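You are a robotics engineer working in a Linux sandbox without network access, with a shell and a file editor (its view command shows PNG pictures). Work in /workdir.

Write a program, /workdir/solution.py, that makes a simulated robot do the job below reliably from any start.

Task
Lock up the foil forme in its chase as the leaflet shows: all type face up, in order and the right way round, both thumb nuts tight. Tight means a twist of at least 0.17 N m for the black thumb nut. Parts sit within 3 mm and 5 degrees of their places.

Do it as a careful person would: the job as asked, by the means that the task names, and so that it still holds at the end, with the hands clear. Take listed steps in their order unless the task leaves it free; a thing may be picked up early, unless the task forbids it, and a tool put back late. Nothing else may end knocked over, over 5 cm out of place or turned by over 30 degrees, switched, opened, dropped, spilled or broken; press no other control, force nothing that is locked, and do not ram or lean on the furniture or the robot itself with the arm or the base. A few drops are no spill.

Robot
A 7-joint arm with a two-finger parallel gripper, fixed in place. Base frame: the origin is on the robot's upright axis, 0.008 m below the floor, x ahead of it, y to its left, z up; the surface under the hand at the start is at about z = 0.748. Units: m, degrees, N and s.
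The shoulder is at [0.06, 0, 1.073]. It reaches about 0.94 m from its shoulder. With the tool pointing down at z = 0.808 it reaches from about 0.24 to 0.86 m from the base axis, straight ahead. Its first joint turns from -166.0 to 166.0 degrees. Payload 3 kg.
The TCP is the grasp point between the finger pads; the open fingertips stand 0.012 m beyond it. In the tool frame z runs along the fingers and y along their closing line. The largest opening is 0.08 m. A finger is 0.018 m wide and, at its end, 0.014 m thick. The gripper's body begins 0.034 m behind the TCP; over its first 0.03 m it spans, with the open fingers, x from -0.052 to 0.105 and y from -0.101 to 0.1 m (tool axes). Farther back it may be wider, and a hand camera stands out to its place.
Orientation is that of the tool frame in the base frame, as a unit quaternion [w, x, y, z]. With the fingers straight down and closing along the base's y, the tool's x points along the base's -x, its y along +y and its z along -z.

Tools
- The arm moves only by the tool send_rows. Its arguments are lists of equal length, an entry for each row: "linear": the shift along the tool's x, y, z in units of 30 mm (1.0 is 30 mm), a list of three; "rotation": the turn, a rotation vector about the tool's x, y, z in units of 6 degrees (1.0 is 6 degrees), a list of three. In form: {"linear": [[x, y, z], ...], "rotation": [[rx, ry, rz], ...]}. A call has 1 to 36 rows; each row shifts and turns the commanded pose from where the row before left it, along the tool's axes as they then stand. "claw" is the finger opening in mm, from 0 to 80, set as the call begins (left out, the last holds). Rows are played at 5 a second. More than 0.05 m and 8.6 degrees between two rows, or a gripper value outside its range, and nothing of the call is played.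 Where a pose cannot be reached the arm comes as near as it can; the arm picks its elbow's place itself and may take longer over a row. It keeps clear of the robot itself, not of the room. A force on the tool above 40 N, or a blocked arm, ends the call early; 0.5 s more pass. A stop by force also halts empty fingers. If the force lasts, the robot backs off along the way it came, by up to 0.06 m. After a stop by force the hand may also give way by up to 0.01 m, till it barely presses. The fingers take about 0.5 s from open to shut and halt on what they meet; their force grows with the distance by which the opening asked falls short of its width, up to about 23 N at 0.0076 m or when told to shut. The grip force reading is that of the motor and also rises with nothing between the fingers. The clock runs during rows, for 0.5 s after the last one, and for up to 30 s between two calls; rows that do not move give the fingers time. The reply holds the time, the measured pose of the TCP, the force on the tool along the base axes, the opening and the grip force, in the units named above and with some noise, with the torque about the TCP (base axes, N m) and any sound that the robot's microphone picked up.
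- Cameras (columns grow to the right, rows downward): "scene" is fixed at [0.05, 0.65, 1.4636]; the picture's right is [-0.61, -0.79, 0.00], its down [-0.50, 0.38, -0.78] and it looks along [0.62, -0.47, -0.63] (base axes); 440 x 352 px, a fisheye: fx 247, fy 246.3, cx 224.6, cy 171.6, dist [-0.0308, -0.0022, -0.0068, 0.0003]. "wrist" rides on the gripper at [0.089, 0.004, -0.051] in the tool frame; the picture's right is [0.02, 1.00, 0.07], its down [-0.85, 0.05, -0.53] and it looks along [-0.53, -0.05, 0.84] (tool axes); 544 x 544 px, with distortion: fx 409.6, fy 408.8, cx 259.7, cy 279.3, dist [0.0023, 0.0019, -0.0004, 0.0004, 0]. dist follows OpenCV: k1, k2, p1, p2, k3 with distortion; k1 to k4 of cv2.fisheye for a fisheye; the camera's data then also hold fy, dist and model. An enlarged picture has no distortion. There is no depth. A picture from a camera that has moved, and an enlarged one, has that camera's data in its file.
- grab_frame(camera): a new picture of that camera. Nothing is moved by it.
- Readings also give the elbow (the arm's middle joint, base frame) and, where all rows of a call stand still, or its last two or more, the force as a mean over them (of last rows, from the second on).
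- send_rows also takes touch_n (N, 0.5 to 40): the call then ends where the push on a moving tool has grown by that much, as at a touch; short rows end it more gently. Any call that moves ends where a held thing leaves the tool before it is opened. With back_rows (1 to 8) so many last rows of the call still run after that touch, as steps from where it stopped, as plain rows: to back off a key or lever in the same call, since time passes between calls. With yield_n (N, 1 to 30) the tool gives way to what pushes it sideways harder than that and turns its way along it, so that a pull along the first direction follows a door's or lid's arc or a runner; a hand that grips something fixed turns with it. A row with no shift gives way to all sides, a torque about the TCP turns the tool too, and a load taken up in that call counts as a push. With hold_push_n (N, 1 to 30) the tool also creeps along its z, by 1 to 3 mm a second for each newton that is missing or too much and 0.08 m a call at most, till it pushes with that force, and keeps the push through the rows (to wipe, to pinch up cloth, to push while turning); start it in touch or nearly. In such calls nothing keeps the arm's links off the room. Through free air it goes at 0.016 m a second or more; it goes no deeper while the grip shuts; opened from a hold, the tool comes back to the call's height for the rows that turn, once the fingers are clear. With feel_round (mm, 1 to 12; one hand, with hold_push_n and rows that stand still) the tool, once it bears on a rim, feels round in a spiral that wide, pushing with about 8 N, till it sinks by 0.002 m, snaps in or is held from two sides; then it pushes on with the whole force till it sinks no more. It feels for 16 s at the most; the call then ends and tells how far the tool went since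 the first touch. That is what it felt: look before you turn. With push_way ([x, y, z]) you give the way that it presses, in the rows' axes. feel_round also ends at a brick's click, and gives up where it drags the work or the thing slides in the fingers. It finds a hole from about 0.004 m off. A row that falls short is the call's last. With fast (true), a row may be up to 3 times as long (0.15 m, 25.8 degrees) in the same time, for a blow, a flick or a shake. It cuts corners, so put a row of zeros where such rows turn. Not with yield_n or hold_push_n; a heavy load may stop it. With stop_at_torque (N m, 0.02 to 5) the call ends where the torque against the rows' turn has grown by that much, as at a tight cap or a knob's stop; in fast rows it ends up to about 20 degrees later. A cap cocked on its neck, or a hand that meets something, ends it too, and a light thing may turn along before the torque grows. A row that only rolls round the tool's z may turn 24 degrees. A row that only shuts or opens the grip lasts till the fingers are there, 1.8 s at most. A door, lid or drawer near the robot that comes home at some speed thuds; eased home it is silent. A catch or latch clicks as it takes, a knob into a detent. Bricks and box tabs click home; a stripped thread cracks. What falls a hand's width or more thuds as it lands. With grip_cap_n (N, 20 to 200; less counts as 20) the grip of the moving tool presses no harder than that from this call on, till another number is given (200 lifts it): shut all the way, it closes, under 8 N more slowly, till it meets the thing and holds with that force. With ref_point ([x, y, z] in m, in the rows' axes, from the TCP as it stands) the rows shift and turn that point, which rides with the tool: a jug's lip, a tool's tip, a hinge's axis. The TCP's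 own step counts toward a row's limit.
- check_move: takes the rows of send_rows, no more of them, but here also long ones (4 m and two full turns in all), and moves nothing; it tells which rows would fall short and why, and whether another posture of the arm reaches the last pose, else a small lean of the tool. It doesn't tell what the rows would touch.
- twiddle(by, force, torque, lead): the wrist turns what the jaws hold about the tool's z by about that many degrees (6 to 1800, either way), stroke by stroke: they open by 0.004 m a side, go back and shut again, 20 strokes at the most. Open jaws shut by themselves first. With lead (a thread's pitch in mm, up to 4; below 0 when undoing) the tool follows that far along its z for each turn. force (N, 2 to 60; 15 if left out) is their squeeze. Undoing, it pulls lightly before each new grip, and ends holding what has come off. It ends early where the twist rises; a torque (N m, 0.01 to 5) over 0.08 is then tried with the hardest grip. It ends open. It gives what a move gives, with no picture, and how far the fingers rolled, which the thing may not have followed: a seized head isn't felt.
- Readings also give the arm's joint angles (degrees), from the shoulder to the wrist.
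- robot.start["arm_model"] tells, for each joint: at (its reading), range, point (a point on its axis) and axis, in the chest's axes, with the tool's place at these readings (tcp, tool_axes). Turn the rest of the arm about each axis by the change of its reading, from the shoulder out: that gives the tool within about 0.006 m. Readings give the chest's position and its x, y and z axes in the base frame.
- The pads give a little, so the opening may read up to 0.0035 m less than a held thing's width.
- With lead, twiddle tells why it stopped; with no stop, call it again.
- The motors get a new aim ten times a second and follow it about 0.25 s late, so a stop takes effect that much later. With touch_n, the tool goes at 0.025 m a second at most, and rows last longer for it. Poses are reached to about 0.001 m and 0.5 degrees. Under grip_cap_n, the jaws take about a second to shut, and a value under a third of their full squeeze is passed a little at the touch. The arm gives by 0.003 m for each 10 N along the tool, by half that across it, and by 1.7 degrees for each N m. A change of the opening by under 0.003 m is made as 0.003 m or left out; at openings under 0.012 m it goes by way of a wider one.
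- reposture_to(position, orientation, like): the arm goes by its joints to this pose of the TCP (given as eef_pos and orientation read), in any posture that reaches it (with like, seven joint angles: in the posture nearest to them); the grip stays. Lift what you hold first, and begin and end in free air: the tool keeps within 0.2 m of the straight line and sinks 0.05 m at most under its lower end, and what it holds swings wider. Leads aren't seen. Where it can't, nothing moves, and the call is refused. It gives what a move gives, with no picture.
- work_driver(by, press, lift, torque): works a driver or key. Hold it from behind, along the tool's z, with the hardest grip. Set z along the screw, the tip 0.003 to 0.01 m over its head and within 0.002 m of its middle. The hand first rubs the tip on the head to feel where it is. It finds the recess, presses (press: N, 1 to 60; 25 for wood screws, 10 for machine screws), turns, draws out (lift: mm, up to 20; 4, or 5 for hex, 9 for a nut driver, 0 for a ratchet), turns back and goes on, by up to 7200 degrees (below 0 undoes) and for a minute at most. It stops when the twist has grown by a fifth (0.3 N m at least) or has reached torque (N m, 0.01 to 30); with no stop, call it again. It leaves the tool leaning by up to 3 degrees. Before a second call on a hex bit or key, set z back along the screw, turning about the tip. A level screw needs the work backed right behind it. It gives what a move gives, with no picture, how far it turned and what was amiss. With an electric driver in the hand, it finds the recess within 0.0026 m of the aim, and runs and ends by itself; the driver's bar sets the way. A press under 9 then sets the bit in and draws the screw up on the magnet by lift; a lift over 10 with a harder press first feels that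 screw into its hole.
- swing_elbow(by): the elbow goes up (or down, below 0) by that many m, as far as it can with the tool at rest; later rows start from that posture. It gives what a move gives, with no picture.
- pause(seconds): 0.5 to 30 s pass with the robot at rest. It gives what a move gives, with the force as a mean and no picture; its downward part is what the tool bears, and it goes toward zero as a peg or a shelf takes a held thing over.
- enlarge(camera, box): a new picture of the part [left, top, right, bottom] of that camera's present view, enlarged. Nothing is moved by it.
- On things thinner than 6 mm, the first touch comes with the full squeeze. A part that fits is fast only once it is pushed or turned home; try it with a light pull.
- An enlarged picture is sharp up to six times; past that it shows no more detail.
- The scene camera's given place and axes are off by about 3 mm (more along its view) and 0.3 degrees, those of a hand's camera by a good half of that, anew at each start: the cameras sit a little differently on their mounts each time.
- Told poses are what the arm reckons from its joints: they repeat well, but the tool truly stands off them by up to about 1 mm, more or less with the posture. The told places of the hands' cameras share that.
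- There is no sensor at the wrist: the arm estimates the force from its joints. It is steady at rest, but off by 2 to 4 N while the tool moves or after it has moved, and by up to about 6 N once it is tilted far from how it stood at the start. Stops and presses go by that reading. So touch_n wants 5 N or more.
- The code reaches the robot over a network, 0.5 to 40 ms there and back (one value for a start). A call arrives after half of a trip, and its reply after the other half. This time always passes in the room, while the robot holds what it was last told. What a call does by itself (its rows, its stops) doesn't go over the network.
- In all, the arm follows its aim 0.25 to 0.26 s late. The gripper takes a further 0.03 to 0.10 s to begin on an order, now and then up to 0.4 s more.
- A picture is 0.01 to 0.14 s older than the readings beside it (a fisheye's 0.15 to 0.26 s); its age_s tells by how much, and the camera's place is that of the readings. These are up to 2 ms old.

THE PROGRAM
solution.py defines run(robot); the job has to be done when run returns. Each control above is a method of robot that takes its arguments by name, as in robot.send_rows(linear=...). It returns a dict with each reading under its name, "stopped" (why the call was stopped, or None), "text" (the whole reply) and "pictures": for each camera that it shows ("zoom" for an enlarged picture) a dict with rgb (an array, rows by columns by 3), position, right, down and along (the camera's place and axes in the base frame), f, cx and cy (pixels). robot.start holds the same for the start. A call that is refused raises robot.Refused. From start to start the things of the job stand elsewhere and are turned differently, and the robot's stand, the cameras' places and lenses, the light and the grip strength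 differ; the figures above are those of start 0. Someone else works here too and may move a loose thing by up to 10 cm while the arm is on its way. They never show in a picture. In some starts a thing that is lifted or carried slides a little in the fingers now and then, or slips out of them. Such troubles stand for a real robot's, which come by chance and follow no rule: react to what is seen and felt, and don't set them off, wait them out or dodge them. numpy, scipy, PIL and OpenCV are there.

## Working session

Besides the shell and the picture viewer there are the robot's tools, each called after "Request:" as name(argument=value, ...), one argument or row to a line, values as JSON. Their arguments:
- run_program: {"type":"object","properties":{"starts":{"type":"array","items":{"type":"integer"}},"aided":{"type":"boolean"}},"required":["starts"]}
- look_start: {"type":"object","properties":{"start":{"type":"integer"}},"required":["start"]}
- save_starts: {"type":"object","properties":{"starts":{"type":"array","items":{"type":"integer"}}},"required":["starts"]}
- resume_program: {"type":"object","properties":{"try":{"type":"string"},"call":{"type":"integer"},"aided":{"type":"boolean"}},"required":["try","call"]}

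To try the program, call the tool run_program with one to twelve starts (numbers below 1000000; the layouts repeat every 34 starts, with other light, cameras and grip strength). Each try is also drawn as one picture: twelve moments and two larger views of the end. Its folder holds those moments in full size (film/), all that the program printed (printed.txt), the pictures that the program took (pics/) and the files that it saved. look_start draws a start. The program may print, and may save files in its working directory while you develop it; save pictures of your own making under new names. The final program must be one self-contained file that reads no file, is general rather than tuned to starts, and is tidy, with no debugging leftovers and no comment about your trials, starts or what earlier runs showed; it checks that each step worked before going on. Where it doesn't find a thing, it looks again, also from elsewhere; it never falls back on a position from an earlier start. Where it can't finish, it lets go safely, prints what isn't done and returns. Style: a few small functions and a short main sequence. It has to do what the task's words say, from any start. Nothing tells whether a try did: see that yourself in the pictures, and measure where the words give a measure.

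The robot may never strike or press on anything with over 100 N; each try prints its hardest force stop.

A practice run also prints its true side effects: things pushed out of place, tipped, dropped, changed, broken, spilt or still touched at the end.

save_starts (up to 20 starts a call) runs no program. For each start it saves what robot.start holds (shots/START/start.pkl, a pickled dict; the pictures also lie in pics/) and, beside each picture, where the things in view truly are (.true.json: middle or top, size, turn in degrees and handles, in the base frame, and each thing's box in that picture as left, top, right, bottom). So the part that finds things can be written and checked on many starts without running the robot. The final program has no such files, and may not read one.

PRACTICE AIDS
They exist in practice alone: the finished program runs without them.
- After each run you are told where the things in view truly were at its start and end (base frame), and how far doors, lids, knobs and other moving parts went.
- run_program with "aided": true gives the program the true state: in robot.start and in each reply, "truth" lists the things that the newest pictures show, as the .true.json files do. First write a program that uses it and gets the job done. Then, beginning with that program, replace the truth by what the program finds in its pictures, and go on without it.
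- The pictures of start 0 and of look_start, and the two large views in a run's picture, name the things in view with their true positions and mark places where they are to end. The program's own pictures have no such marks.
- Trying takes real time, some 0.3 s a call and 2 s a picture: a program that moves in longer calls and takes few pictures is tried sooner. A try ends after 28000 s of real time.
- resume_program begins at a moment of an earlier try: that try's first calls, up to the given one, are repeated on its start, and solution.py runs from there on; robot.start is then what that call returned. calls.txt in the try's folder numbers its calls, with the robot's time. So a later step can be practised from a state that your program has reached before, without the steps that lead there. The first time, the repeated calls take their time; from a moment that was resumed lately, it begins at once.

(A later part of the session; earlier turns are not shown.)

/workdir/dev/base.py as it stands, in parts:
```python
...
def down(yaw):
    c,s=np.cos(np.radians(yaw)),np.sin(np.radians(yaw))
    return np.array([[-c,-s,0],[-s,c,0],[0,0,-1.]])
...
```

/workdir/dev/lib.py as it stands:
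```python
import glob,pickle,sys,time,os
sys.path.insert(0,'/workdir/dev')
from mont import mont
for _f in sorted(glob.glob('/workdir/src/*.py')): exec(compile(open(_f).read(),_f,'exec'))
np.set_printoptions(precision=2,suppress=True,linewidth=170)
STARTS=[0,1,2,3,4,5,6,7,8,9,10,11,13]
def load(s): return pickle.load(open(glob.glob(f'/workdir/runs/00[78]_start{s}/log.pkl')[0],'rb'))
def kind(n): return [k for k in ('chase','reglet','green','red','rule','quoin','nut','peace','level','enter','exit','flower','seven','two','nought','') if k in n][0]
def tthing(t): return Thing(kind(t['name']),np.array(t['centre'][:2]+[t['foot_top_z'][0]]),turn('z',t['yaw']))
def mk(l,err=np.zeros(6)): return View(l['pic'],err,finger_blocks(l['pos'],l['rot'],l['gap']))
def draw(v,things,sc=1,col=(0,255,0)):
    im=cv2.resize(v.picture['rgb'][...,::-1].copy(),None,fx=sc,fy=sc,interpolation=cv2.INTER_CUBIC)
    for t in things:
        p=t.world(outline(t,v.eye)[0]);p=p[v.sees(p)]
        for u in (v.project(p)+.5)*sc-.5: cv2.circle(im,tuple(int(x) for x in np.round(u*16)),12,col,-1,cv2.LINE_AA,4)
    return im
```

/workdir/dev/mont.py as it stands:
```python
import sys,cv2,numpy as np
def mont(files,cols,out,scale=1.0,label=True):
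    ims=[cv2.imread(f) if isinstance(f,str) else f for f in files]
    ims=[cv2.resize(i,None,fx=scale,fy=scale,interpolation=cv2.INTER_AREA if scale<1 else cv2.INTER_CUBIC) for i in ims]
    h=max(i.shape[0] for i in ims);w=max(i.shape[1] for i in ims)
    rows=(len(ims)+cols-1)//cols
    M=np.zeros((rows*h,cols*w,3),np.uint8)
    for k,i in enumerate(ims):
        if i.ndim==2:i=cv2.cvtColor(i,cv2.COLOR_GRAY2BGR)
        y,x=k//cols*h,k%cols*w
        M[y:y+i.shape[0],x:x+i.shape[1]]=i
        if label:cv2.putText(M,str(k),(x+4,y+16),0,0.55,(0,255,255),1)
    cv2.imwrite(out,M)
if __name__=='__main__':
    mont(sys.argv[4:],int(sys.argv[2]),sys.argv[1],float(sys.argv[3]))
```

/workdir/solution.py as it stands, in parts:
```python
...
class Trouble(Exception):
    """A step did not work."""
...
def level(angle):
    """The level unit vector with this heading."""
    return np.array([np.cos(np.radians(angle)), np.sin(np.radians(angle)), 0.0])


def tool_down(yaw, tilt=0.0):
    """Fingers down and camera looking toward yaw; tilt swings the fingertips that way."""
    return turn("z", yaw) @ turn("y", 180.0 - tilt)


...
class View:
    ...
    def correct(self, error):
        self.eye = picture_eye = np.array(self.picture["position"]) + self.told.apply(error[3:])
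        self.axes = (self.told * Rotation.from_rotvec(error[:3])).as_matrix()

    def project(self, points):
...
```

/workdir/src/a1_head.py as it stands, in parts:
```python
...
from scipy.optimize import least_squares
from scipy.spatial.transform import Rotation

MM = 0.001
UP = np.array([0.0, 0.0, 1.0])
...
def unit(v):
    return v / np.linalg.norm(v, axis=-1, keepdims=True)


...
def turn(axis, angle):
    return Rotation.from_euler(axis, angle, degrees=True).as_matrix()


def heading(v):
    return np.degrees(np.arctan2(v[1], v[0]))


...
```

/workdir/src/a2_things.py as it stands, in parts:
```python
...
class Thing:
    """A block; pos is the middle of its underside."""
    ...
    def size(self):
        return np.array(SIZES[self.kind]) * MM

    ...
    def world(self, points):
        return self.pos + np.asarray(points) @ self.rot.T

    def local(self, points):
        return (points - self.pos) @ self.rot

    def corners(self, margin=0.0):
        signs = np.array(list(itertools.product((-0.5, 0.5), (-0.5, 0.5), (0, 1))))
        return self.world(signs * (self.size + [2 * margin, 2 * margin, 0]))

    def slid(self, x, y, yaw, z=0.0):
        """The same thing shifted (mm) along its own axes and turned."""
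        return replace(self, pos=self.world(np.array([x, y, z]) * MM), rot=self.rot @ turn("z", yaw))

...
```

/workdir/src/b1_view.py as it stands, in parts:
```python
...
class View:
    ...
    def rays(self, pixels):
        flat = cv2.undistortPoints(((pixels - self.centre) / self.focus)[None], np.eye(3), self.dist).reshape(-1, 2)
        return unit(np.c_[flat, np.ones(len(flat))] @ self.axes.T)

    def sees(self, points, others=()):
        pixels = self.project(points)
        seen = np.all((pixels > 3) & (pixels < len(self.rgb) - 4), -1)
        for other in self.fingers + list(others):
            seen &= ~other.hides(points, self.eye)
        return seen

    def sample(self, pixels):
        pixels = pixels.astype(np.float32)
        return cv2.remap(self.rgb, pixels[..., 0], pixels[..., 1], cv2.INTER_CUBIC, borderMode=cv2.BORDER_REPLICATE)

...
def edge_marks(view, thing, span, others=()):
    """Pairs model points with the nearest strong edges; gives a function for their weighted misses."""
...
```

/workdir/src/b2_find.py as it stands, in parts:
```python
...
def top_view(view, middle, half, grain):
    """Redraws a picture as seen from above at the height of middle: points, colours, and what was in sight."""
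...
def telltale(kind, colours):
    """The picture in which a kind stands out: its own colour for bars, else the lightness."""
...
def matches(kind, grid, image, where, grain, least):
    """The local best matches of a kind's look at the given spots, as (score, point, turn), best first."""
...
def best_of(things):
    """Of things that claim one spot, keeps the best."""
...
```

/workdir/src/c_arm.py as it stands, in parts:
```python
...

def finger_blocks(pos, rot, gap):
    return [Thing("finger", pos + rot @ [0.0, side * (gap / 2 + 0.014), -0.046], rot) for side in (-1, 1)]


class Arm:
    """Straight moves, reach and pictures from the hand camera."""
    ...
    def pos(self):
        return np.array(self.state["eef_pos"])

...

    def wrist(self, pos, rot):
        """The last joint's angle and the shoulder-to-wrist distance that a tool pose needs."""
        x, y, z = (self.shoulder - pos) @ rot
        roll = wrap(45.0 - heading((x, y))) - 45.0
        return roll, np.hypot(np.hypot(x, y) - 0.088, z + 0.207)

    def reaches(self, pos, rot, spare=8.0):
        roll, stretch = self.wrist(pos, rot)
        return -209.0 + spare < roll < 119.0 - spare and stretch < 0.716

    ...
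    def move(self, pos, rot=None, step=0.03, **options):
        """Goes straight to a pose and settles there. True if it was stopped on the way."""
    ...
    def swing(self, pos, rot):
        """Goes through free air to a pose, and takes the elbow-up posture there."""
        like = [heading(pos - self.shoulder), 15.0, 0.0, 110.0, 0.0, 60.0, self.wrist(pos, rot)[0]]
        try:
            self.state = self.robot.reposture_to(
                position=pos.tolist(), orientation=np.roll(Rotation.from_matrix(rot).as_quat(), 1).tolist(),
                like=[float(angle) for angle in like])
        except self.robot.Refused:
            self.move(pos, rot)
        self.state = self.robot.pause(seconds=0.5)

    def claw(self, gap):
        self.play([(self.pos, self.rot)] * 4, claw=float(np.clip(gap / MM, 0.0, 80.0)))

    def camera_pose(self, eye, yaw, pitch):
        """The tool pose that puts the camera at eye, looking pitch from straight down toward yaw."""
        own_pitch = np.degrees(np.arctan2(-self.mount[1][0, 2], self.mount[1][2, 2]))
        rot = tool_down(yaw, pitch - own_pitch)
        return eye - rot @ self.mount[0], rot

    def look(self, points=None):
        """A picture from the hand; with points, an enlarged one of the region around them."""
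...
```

View /workdir/v/m.png

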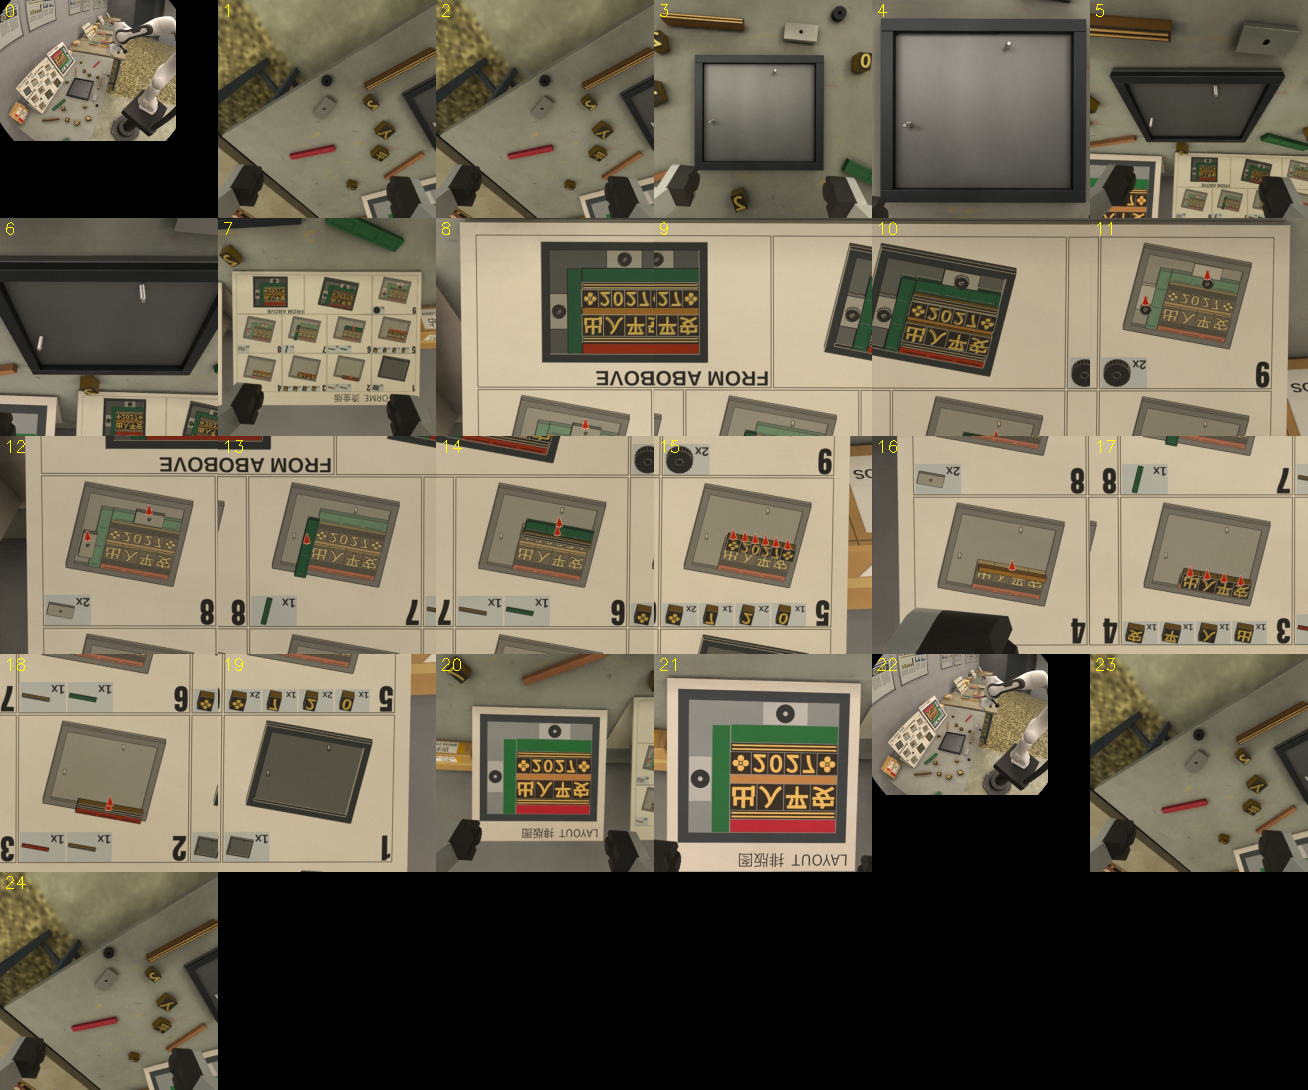

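```bash
cd /workdir && cat > src/b3_room.py <<'EOF'
def raised_points(views, table):
    """Triangulates the spots that several pictures share and keeps those that stand above the parts."""
    sift, matcher = cv2.SIFT_create(contrastThreshold=0.025), cv2.BFMatcher()
    marks = []
    for view in views:
        keys, looks = sift.detectAndCompute(cv2.cvtColor(view.picture["rgb"], cv2.COLOR_RGB2GRAY), None)
        if len(keys) > 2:
            marks.append((view.eye, view.rays(np.array([key.pt for key in keys])), looks))
    points = [np.empty((0, 3))]
    for (eye_a, rays_a, looks_a), (eye_b, rays_b, looks_b) in itertools.combinations(marks, 2):
        base = eye_b - eye_a
        if not 0.08 < np.linalg.norm(base) < 0.33:
            continue
        pairs = [(best.queryIdx, best.trainIdx) for best, second in matcher.knnMatch(looks_a, looks_b, k=2)
                 if best.distance < 0.7 * second.distance]
        first, second = np.array(pairs, int).reshape(-1, 2).T
        a, b = rays_a[first], rays_b[second]
        across = np.cross(a, b)
        sine = np.linalg.norm(across, axis=1) + 1e-9
        depth = (np.cross(base, b) * across).sum(1) / sine ** 2
        met = (np.abs(across @ base) < 1.5 * MM * sine) & (sine > 0.12) & (depth > 0.15)
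        points.append((eye_a + depth[:, None] * a)[met])
    points = np.vstack(points)
    points = points[(points[:, 2] > table + 0.03) & (points[:, 2] < table + 0.35)]
    crowd = KDTree(points).query_ball_point(points, 0.025, return_length=True)
    return points[crowd >= 5]


def leaning_board(points, table):
    """The largest leaning plane among the points: a grid over it, down to the table, and the points on it."""
    picks = points[np.random.default_rng(0).integers(len(points), size=(3, 1500))]
    normals = unit(np.cross(picks[1] - picks[0], picks[2] - picks[0]) + 1e-12)
    near = np.abs(points @ normals.T - (picks[0] * normals).sum(1)) < 3 * MM
    on = near[:, (near.sum(0) * (np.abs(normals[:, 2]) < 0.7)).argmax()]
    patch = csgraph.connected_components(distance.cdist(points[on], points[on]) < 0.06)[1]
    on[on] = patch == np.bincount(patch).argmax()
    middle = points[on].mean(0)
    normal = np.linalg.eigh(np.cov(points[on].T))[1][:, 0]
    across = unit(np.cross(UP, normal))
    upward = np.cross(normal, across)
    u, v = (points[on] - middle) @ across, (points[on] - middle) @ upward
    u, v = np.meshgrid(np.arange(u.min() - 0.03, u.max() + 0.035, 0.008),
                       np.arange((table - middle[2]) / upward[2], v.max() + 0.035, 0.008))
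    return middle + u.reshape(-1, 1) * across + v.reshape(-1, 1) * upward, on


def tall_things(views, table):
    """Points that cover the boards and whatever else stands tall on the bench."""
    points, boards = raised_points(views, table), []
    while len(points) > 40:
        grid, on = leaning_board(points, table)
        if on.sum() < 40:
            break
        boards.append(grid)
        points = points[KDTree(grid).query(points)[0] > 0.015]
    return np.vstack(boards + [points])


EOF
sed -i 's/^from scipy.spatial.transform import Rotation/from scipy.sparse import csgraph\nfrom scipy.spatial import KDTree, distance\nfrom scipy.spatial.transform import Rotation/' src/a1_head.py
cat > dev/obs.py <<'EOF'
exec(open('/workdir/dev/lib.py').read())
cal=pickle.load(open('dev/cal.pkl','rb'));D=pickle.load(open('dev/det.pkl','rb'))
ims=[];out={}
for s in STARTS[:]:
    T,L=load(s);err,cp,cr=cal[s];t0=time.time()
    V=[mk(l,err) for l in L if l['tag'] in('survey',)]
    R=raised_points(V,cp[2]);P=tall_things(V,cp[2]);out[s]=P
    az=heading(cp-[.06,0,0]);Z=turn('z',-az)
    im=np.full((330,440,3),255,np.uint8)
    def px(p):
        q=(p-[.06,0,0])@Z.T;return np.int32(np.c_[220-q[:,1]*330,330-(q[:,0]-.2)*330])
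    for p,u in zip(P,px(P)): cv2.circle(im,tuple(map(int,u)),1,(255-int((p[2]-cp[2])*800),200,int((p[2]-cp[2])*800)),-1)
    for u in px(R): cv2.circle(im,tuple(map(int,u)),0,(0,0,0),-1)
    A=[Thing(*t) for o in D[s][1] for t in o]
    for b in best_of(A):
        ok=[a for a in A if a.kind==b.kind and np.linalg.norm(a.pos-b.pos)<.004]
        if b.score>.8 or len(ok)>1 and b.score>.7: cv2.polylines(im,[px(b.corners()[[0,2,6,4]])],True,(0,0,200))
    cv2.circle(im,(220,330+66),int(.8*330),(150,150,150))
    ch=Thing('chase',cp,cr);q=ch.local(P);d=np.linalg.norm(np.maximum(abs(q[:,:2])-ch.size[:2]/2,0),axis=1)
    print(s,len(R),len(P),'%.1fs'%(time.time()-t0),'chase gap at foot %.0f, at 50mm %.0f'%(d.min()/MM,d[q[:,2]>.05].min()/MM),'top %.2f'%q[:,2].max())
    ims.append(im)
mont(ims[:12],3,'v/m.png');pickle.dump(out,open('dev/obs.pkl','wb'))
EOF
python3 dev/obs.py
```

```text
0 45 45 1.3s chase gap at foot 116, at 50mm 133 top 0.09
1 213 1150 1.8s chase gap at foot 47, at 50mm 78 top 0.15
2 12 12 1.3s chase gap at foot 176, at 50mm 183 top 0.06
3 315 1811 1.6s chase gap at foot 65, at 50mm 96 top 0.16
4 9 9 1.2s chase gap at foot 220, at 50mm 220 top 0.10
5 42 42 1.5s chase gap at foot 66, at 50mm 69 top 0.06
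6 11 11 1.3s chase gap at foot 182, at 50mm 190 top 0.06
7 201 963 1.2s chase gap at foot 122, at 50mm 153 top 0.15
8 90 264 1.4s chase gap at foot 28, at 50mm 53 top 0.18
9 152 629 1.4s chase gap at foot 120, at 50mm 150 top 0.11
10 161 640 1.4s chase gap at foot 154, at 50mm 182 top 0.12
11 10 10 1.1s chase gap at foot 251, at 50mm 251 top 0.12
13 103 467 1.4s chase gap at foot 75, at 50mm 107 top 0.15
```

View /workdir/v/m.png

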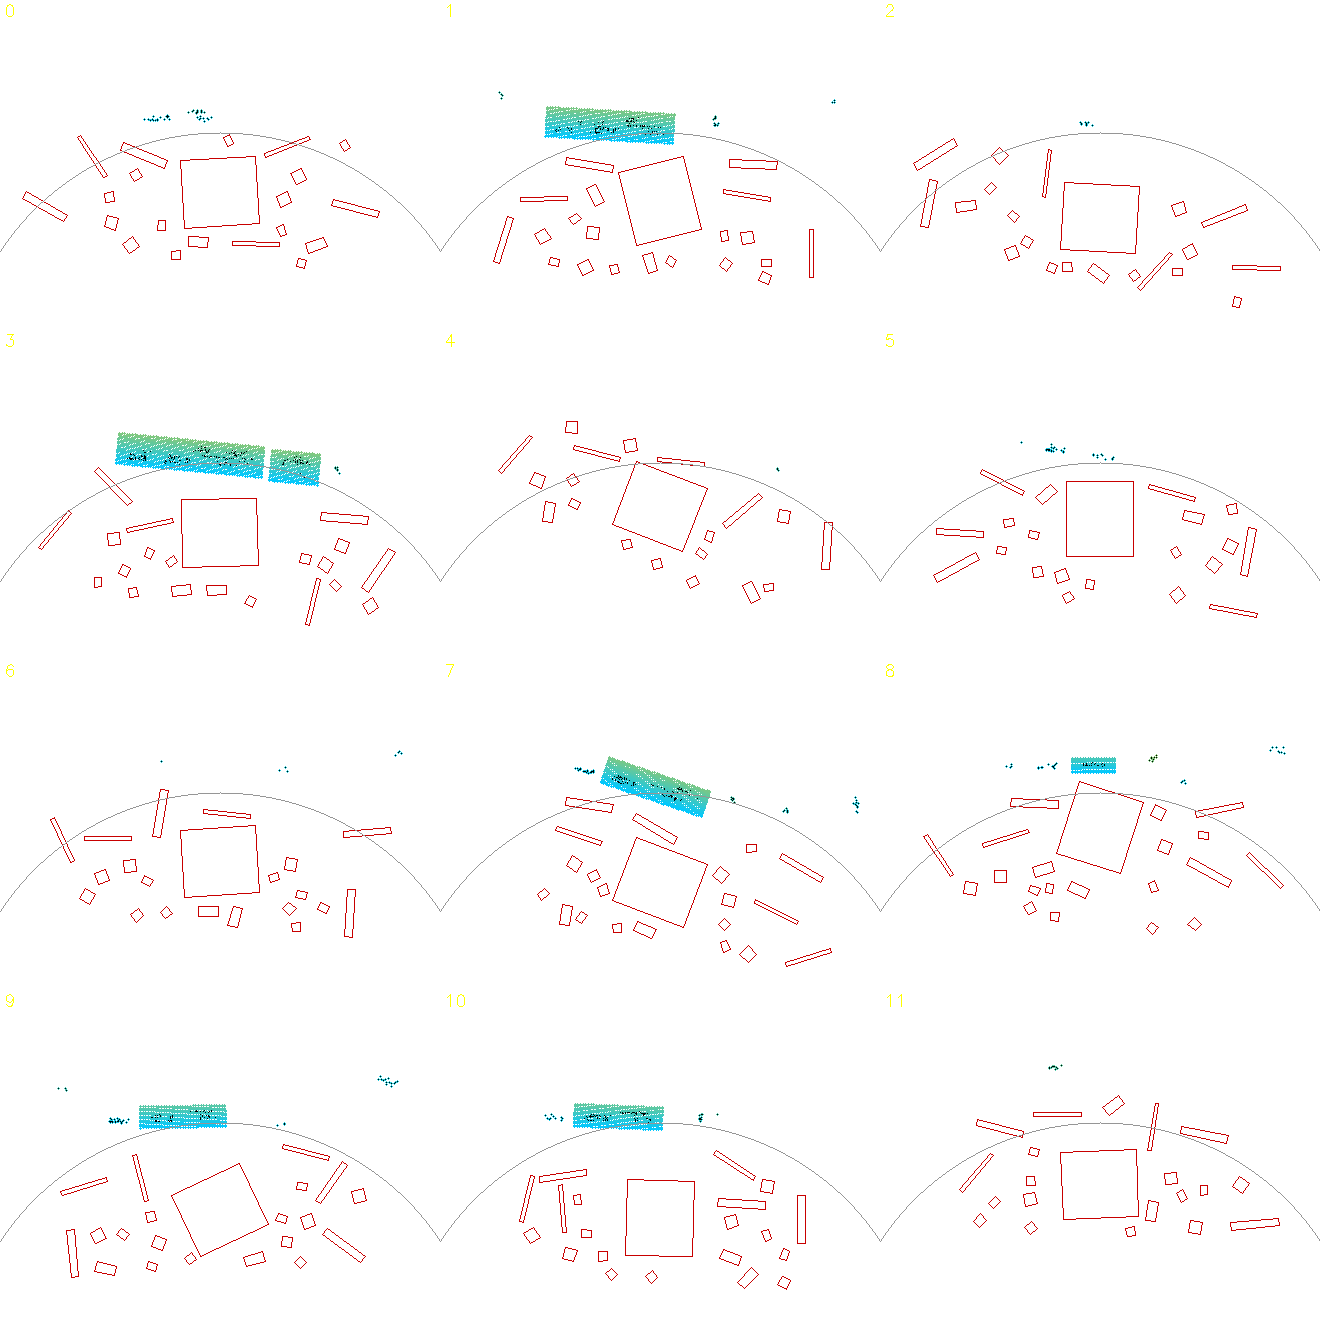

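```bash
cd /workdir && cat > src/d_survey.py <<'EOF'
# ---------------------------------------------------------------- getting to know the bench

def look_round(arm, table, bearings, radius, height, pitch):
    """Pictures from along an arc around the robot."""
    for bearing in bearings:
        eye = arm.shoulder * [1, 1, 0] + radius * level(bearing) + (table + height) * UP
        arm.swing(*arm.camera_pose(eye, bearing, pitch))
        yield arm.look()


def middle_of(view, table):
    """The middle of the part of the table that a picture shows."""
    along = view.axes[:, 2]
    return view.eye + along * (table - view.eye[2]) / along[2] + 0.08 * level(heading(along))


def find_chase(arm):
    """Sweeps the bench till the chase shows."""
    ahead = arm.bearing(arm.pos)
    for radius, height, pitch in SURVEY_ARCS:
        for view in look_round(arm, TABLE, ahead + np.array([0, 30, 60, -30, -60, -90, 90]), radius, height, pitch):
            grid, colours, seen = top_view(view, middle_of(view, TABLE) + FLOOR * UP, 0.4, 4 * MM)
            image = telltale("chase", colours / np.median(colours))
            for _, point, angle in matches("chase", grid, image, seen, 4 * MM, 0.6):
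                chase = Thing("chase", point - FLOOR * UP, turn("z", angle))
                if view.sees(chase.corners()).mean() > 0.7:
                    chase = fit([view], chase, (6, 4, 2.5, 1.2), unknowns=4)
                    if chase.score > 0.55:
                        return chase
    raise Trouble("the chase is not to be seen")


def circle_chase(arm, chase):
    """Pictures of the chase from all sides."""
    views = []
    for side, pitch in ((0, 5), (-80, 25), (0, 40), (80, 25), (170, 15)):
        yaw = arm.bearing(chase.pos) + side
        pose = arm.camera_pose(chase.pos - 0.3 * tool_down(yaw, pitch)[:, 2], yaw, pitch + 4)
        if arm.reaches(*pose):
            arm.swing(*pose)
            views.append(arm.look())
    for height in (0.25, 0.13):
        arm.swing(chase.pos + height * UP, tool_down(arm.bearing(chase.pos)))
        views.append(arm.look())
    return views


def head_up(views, chase):
    """Of the chase's two like turns, the one that has the studs where the pictures show them."""
    def stud_contrast(guess):
        spots = guess.world(STUDS - 5 * MM * UP)[:, None] + (np.indices((9, 9, 1)).reshape(3, -1).T - [4, 4, 0]) * 0.0015
        return np.mean([np.log(view.sample(view.project(spots)).mean(-1) + 20).std(1) for view in views])

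    return max((chase, chase.slid(0, 0, 180)), key=stud_contrast)


def calibrate(arm, views, chase, table=None):
    """Finds the chase's pose together with the error of the camera's mount; table is its felt height."""
    for span in (6, 4, 2.5, 1.2, 1):
        marks = [edge_marks(view, chase, span * MM) for view in views]

        def misses(change):
            moved = chase.slid(*change[6:])
            for view in views:
                view.correct(change[:6] * MM)
            felt = [] if table is None else np.repeat(0.5 * (moved.pos[2] - table) / MM, 50)
            return np.concatenate([miss(moved) * weight for miss, weight in marks] + [0.1 * change[:6], felt])

        start = np.r_[arm.camera_error / MM, np.zeros(4)]
        change = least_squares(misses, start, loss="cauchy", f_scale=max(0.4, span / 3)).x
        misses(change)
        arm.camera_error, chase = change[:6] * MM, chase.slid(*change[6:])
    return chase


def feel_table(arm, chase):
    """The table's height, from a touch on the floor of the chase."""
    floor = chase.pos + (FLOOR + FINGERTIP) * UP
    arm.claw(0.0)
    arm.move(floor + 0.008 * UP)
    if not arm.move(floor - 0.01 * UP, step=MM, touch_n=6):
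        raise Trouble("the floor of the chase is not where it seemed to be")
    table = arm.pos[2] - FLOOR - FINGERTIP
    arm.move(floor + 0.12 * UP)
    arm.claw(WIDEST)
    return table


def table_colour(views, chase):
    ring = chase.corners(0.02)[[0, 2, 6, 4]]
    ring = np.linspace(ring, np.roll(ring, 1, 0), 12).reshape(-1, 3)
    return np.median(np.vstack([view.sample(view.project(ring)[None])[0][view.sees(ring, [chase])]
                                for view in views]), 0)


EOF
python3 - <<'EOF'
import re
p='/workdir/src/c_arm.py';s=open(p).read()
s=s.replace('''def finger_blocks(''','''FINGERTIP = 0.012
WIDEST = 0.08


def finger_blocks(''')
s=s.replace('''    def wrist(self, pos, rot):''','''    def bearing(self, point):
        return heading(point - self.shoulder)

    def wrist(self, pos, rot):''').replace("like = [heading(pos - self.shoulder),","like = [self.bearing(pos),")
open(p,'w').write(s)
p='/workdir/src/d_survey.py';s=open(p).read()
s=s.replace('''def look_round(''','''TABLE = 0.742
# The camera's distance from the robot, its height over the table and its pitch from straight down.
SURVEY_ARCS = ((0.42, 0.44, 15.0), (0.62, 0.42, 18.0))
OUTWARD_ARC = (0.47, 0.38, 52.0)


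def look_round(''',1)
open(p,'w').write(s)
EOF
cat > dev/collect2.py <<'EOF'
def run(robot):
    import pickle,os
    T=robot.start.get('truth');arm=Arm(robot);log={}
    def pk(V): return [(v.picture,[(f.pos,f.rot) for f in v.fingers]) for v in V]
    c0=find_chase(arm);V=circle_chase(arm,c0);c1=head_up(V,calibrate(arm,V,c0));tz=feel_table(arm,c1);c=calibrate(arm,V,c1,tz)
    az=arm.bearing(c.pos)
    S=[v for arc,way in zip(SURVEY_ARCS,(1,-1)) for v in look_round(arm,tz,az+way*np.arange(-60,61,20),*arc)]
    O=list(look_round(arm,tz,az+np.arange(-50,51,10),*OUTWARD_ARC))
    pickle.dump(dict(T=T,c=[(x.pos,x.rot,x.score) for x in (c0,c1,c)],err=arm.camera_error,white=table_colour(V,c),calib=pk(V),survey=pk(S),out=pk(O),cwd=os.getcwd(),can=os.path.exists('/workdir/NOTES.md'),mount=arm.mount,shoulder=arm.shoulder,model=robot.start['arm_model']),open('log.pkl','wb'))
EOF
cat src/*.py dev/collect2.py > solution.py
```

```text
(no output)
```

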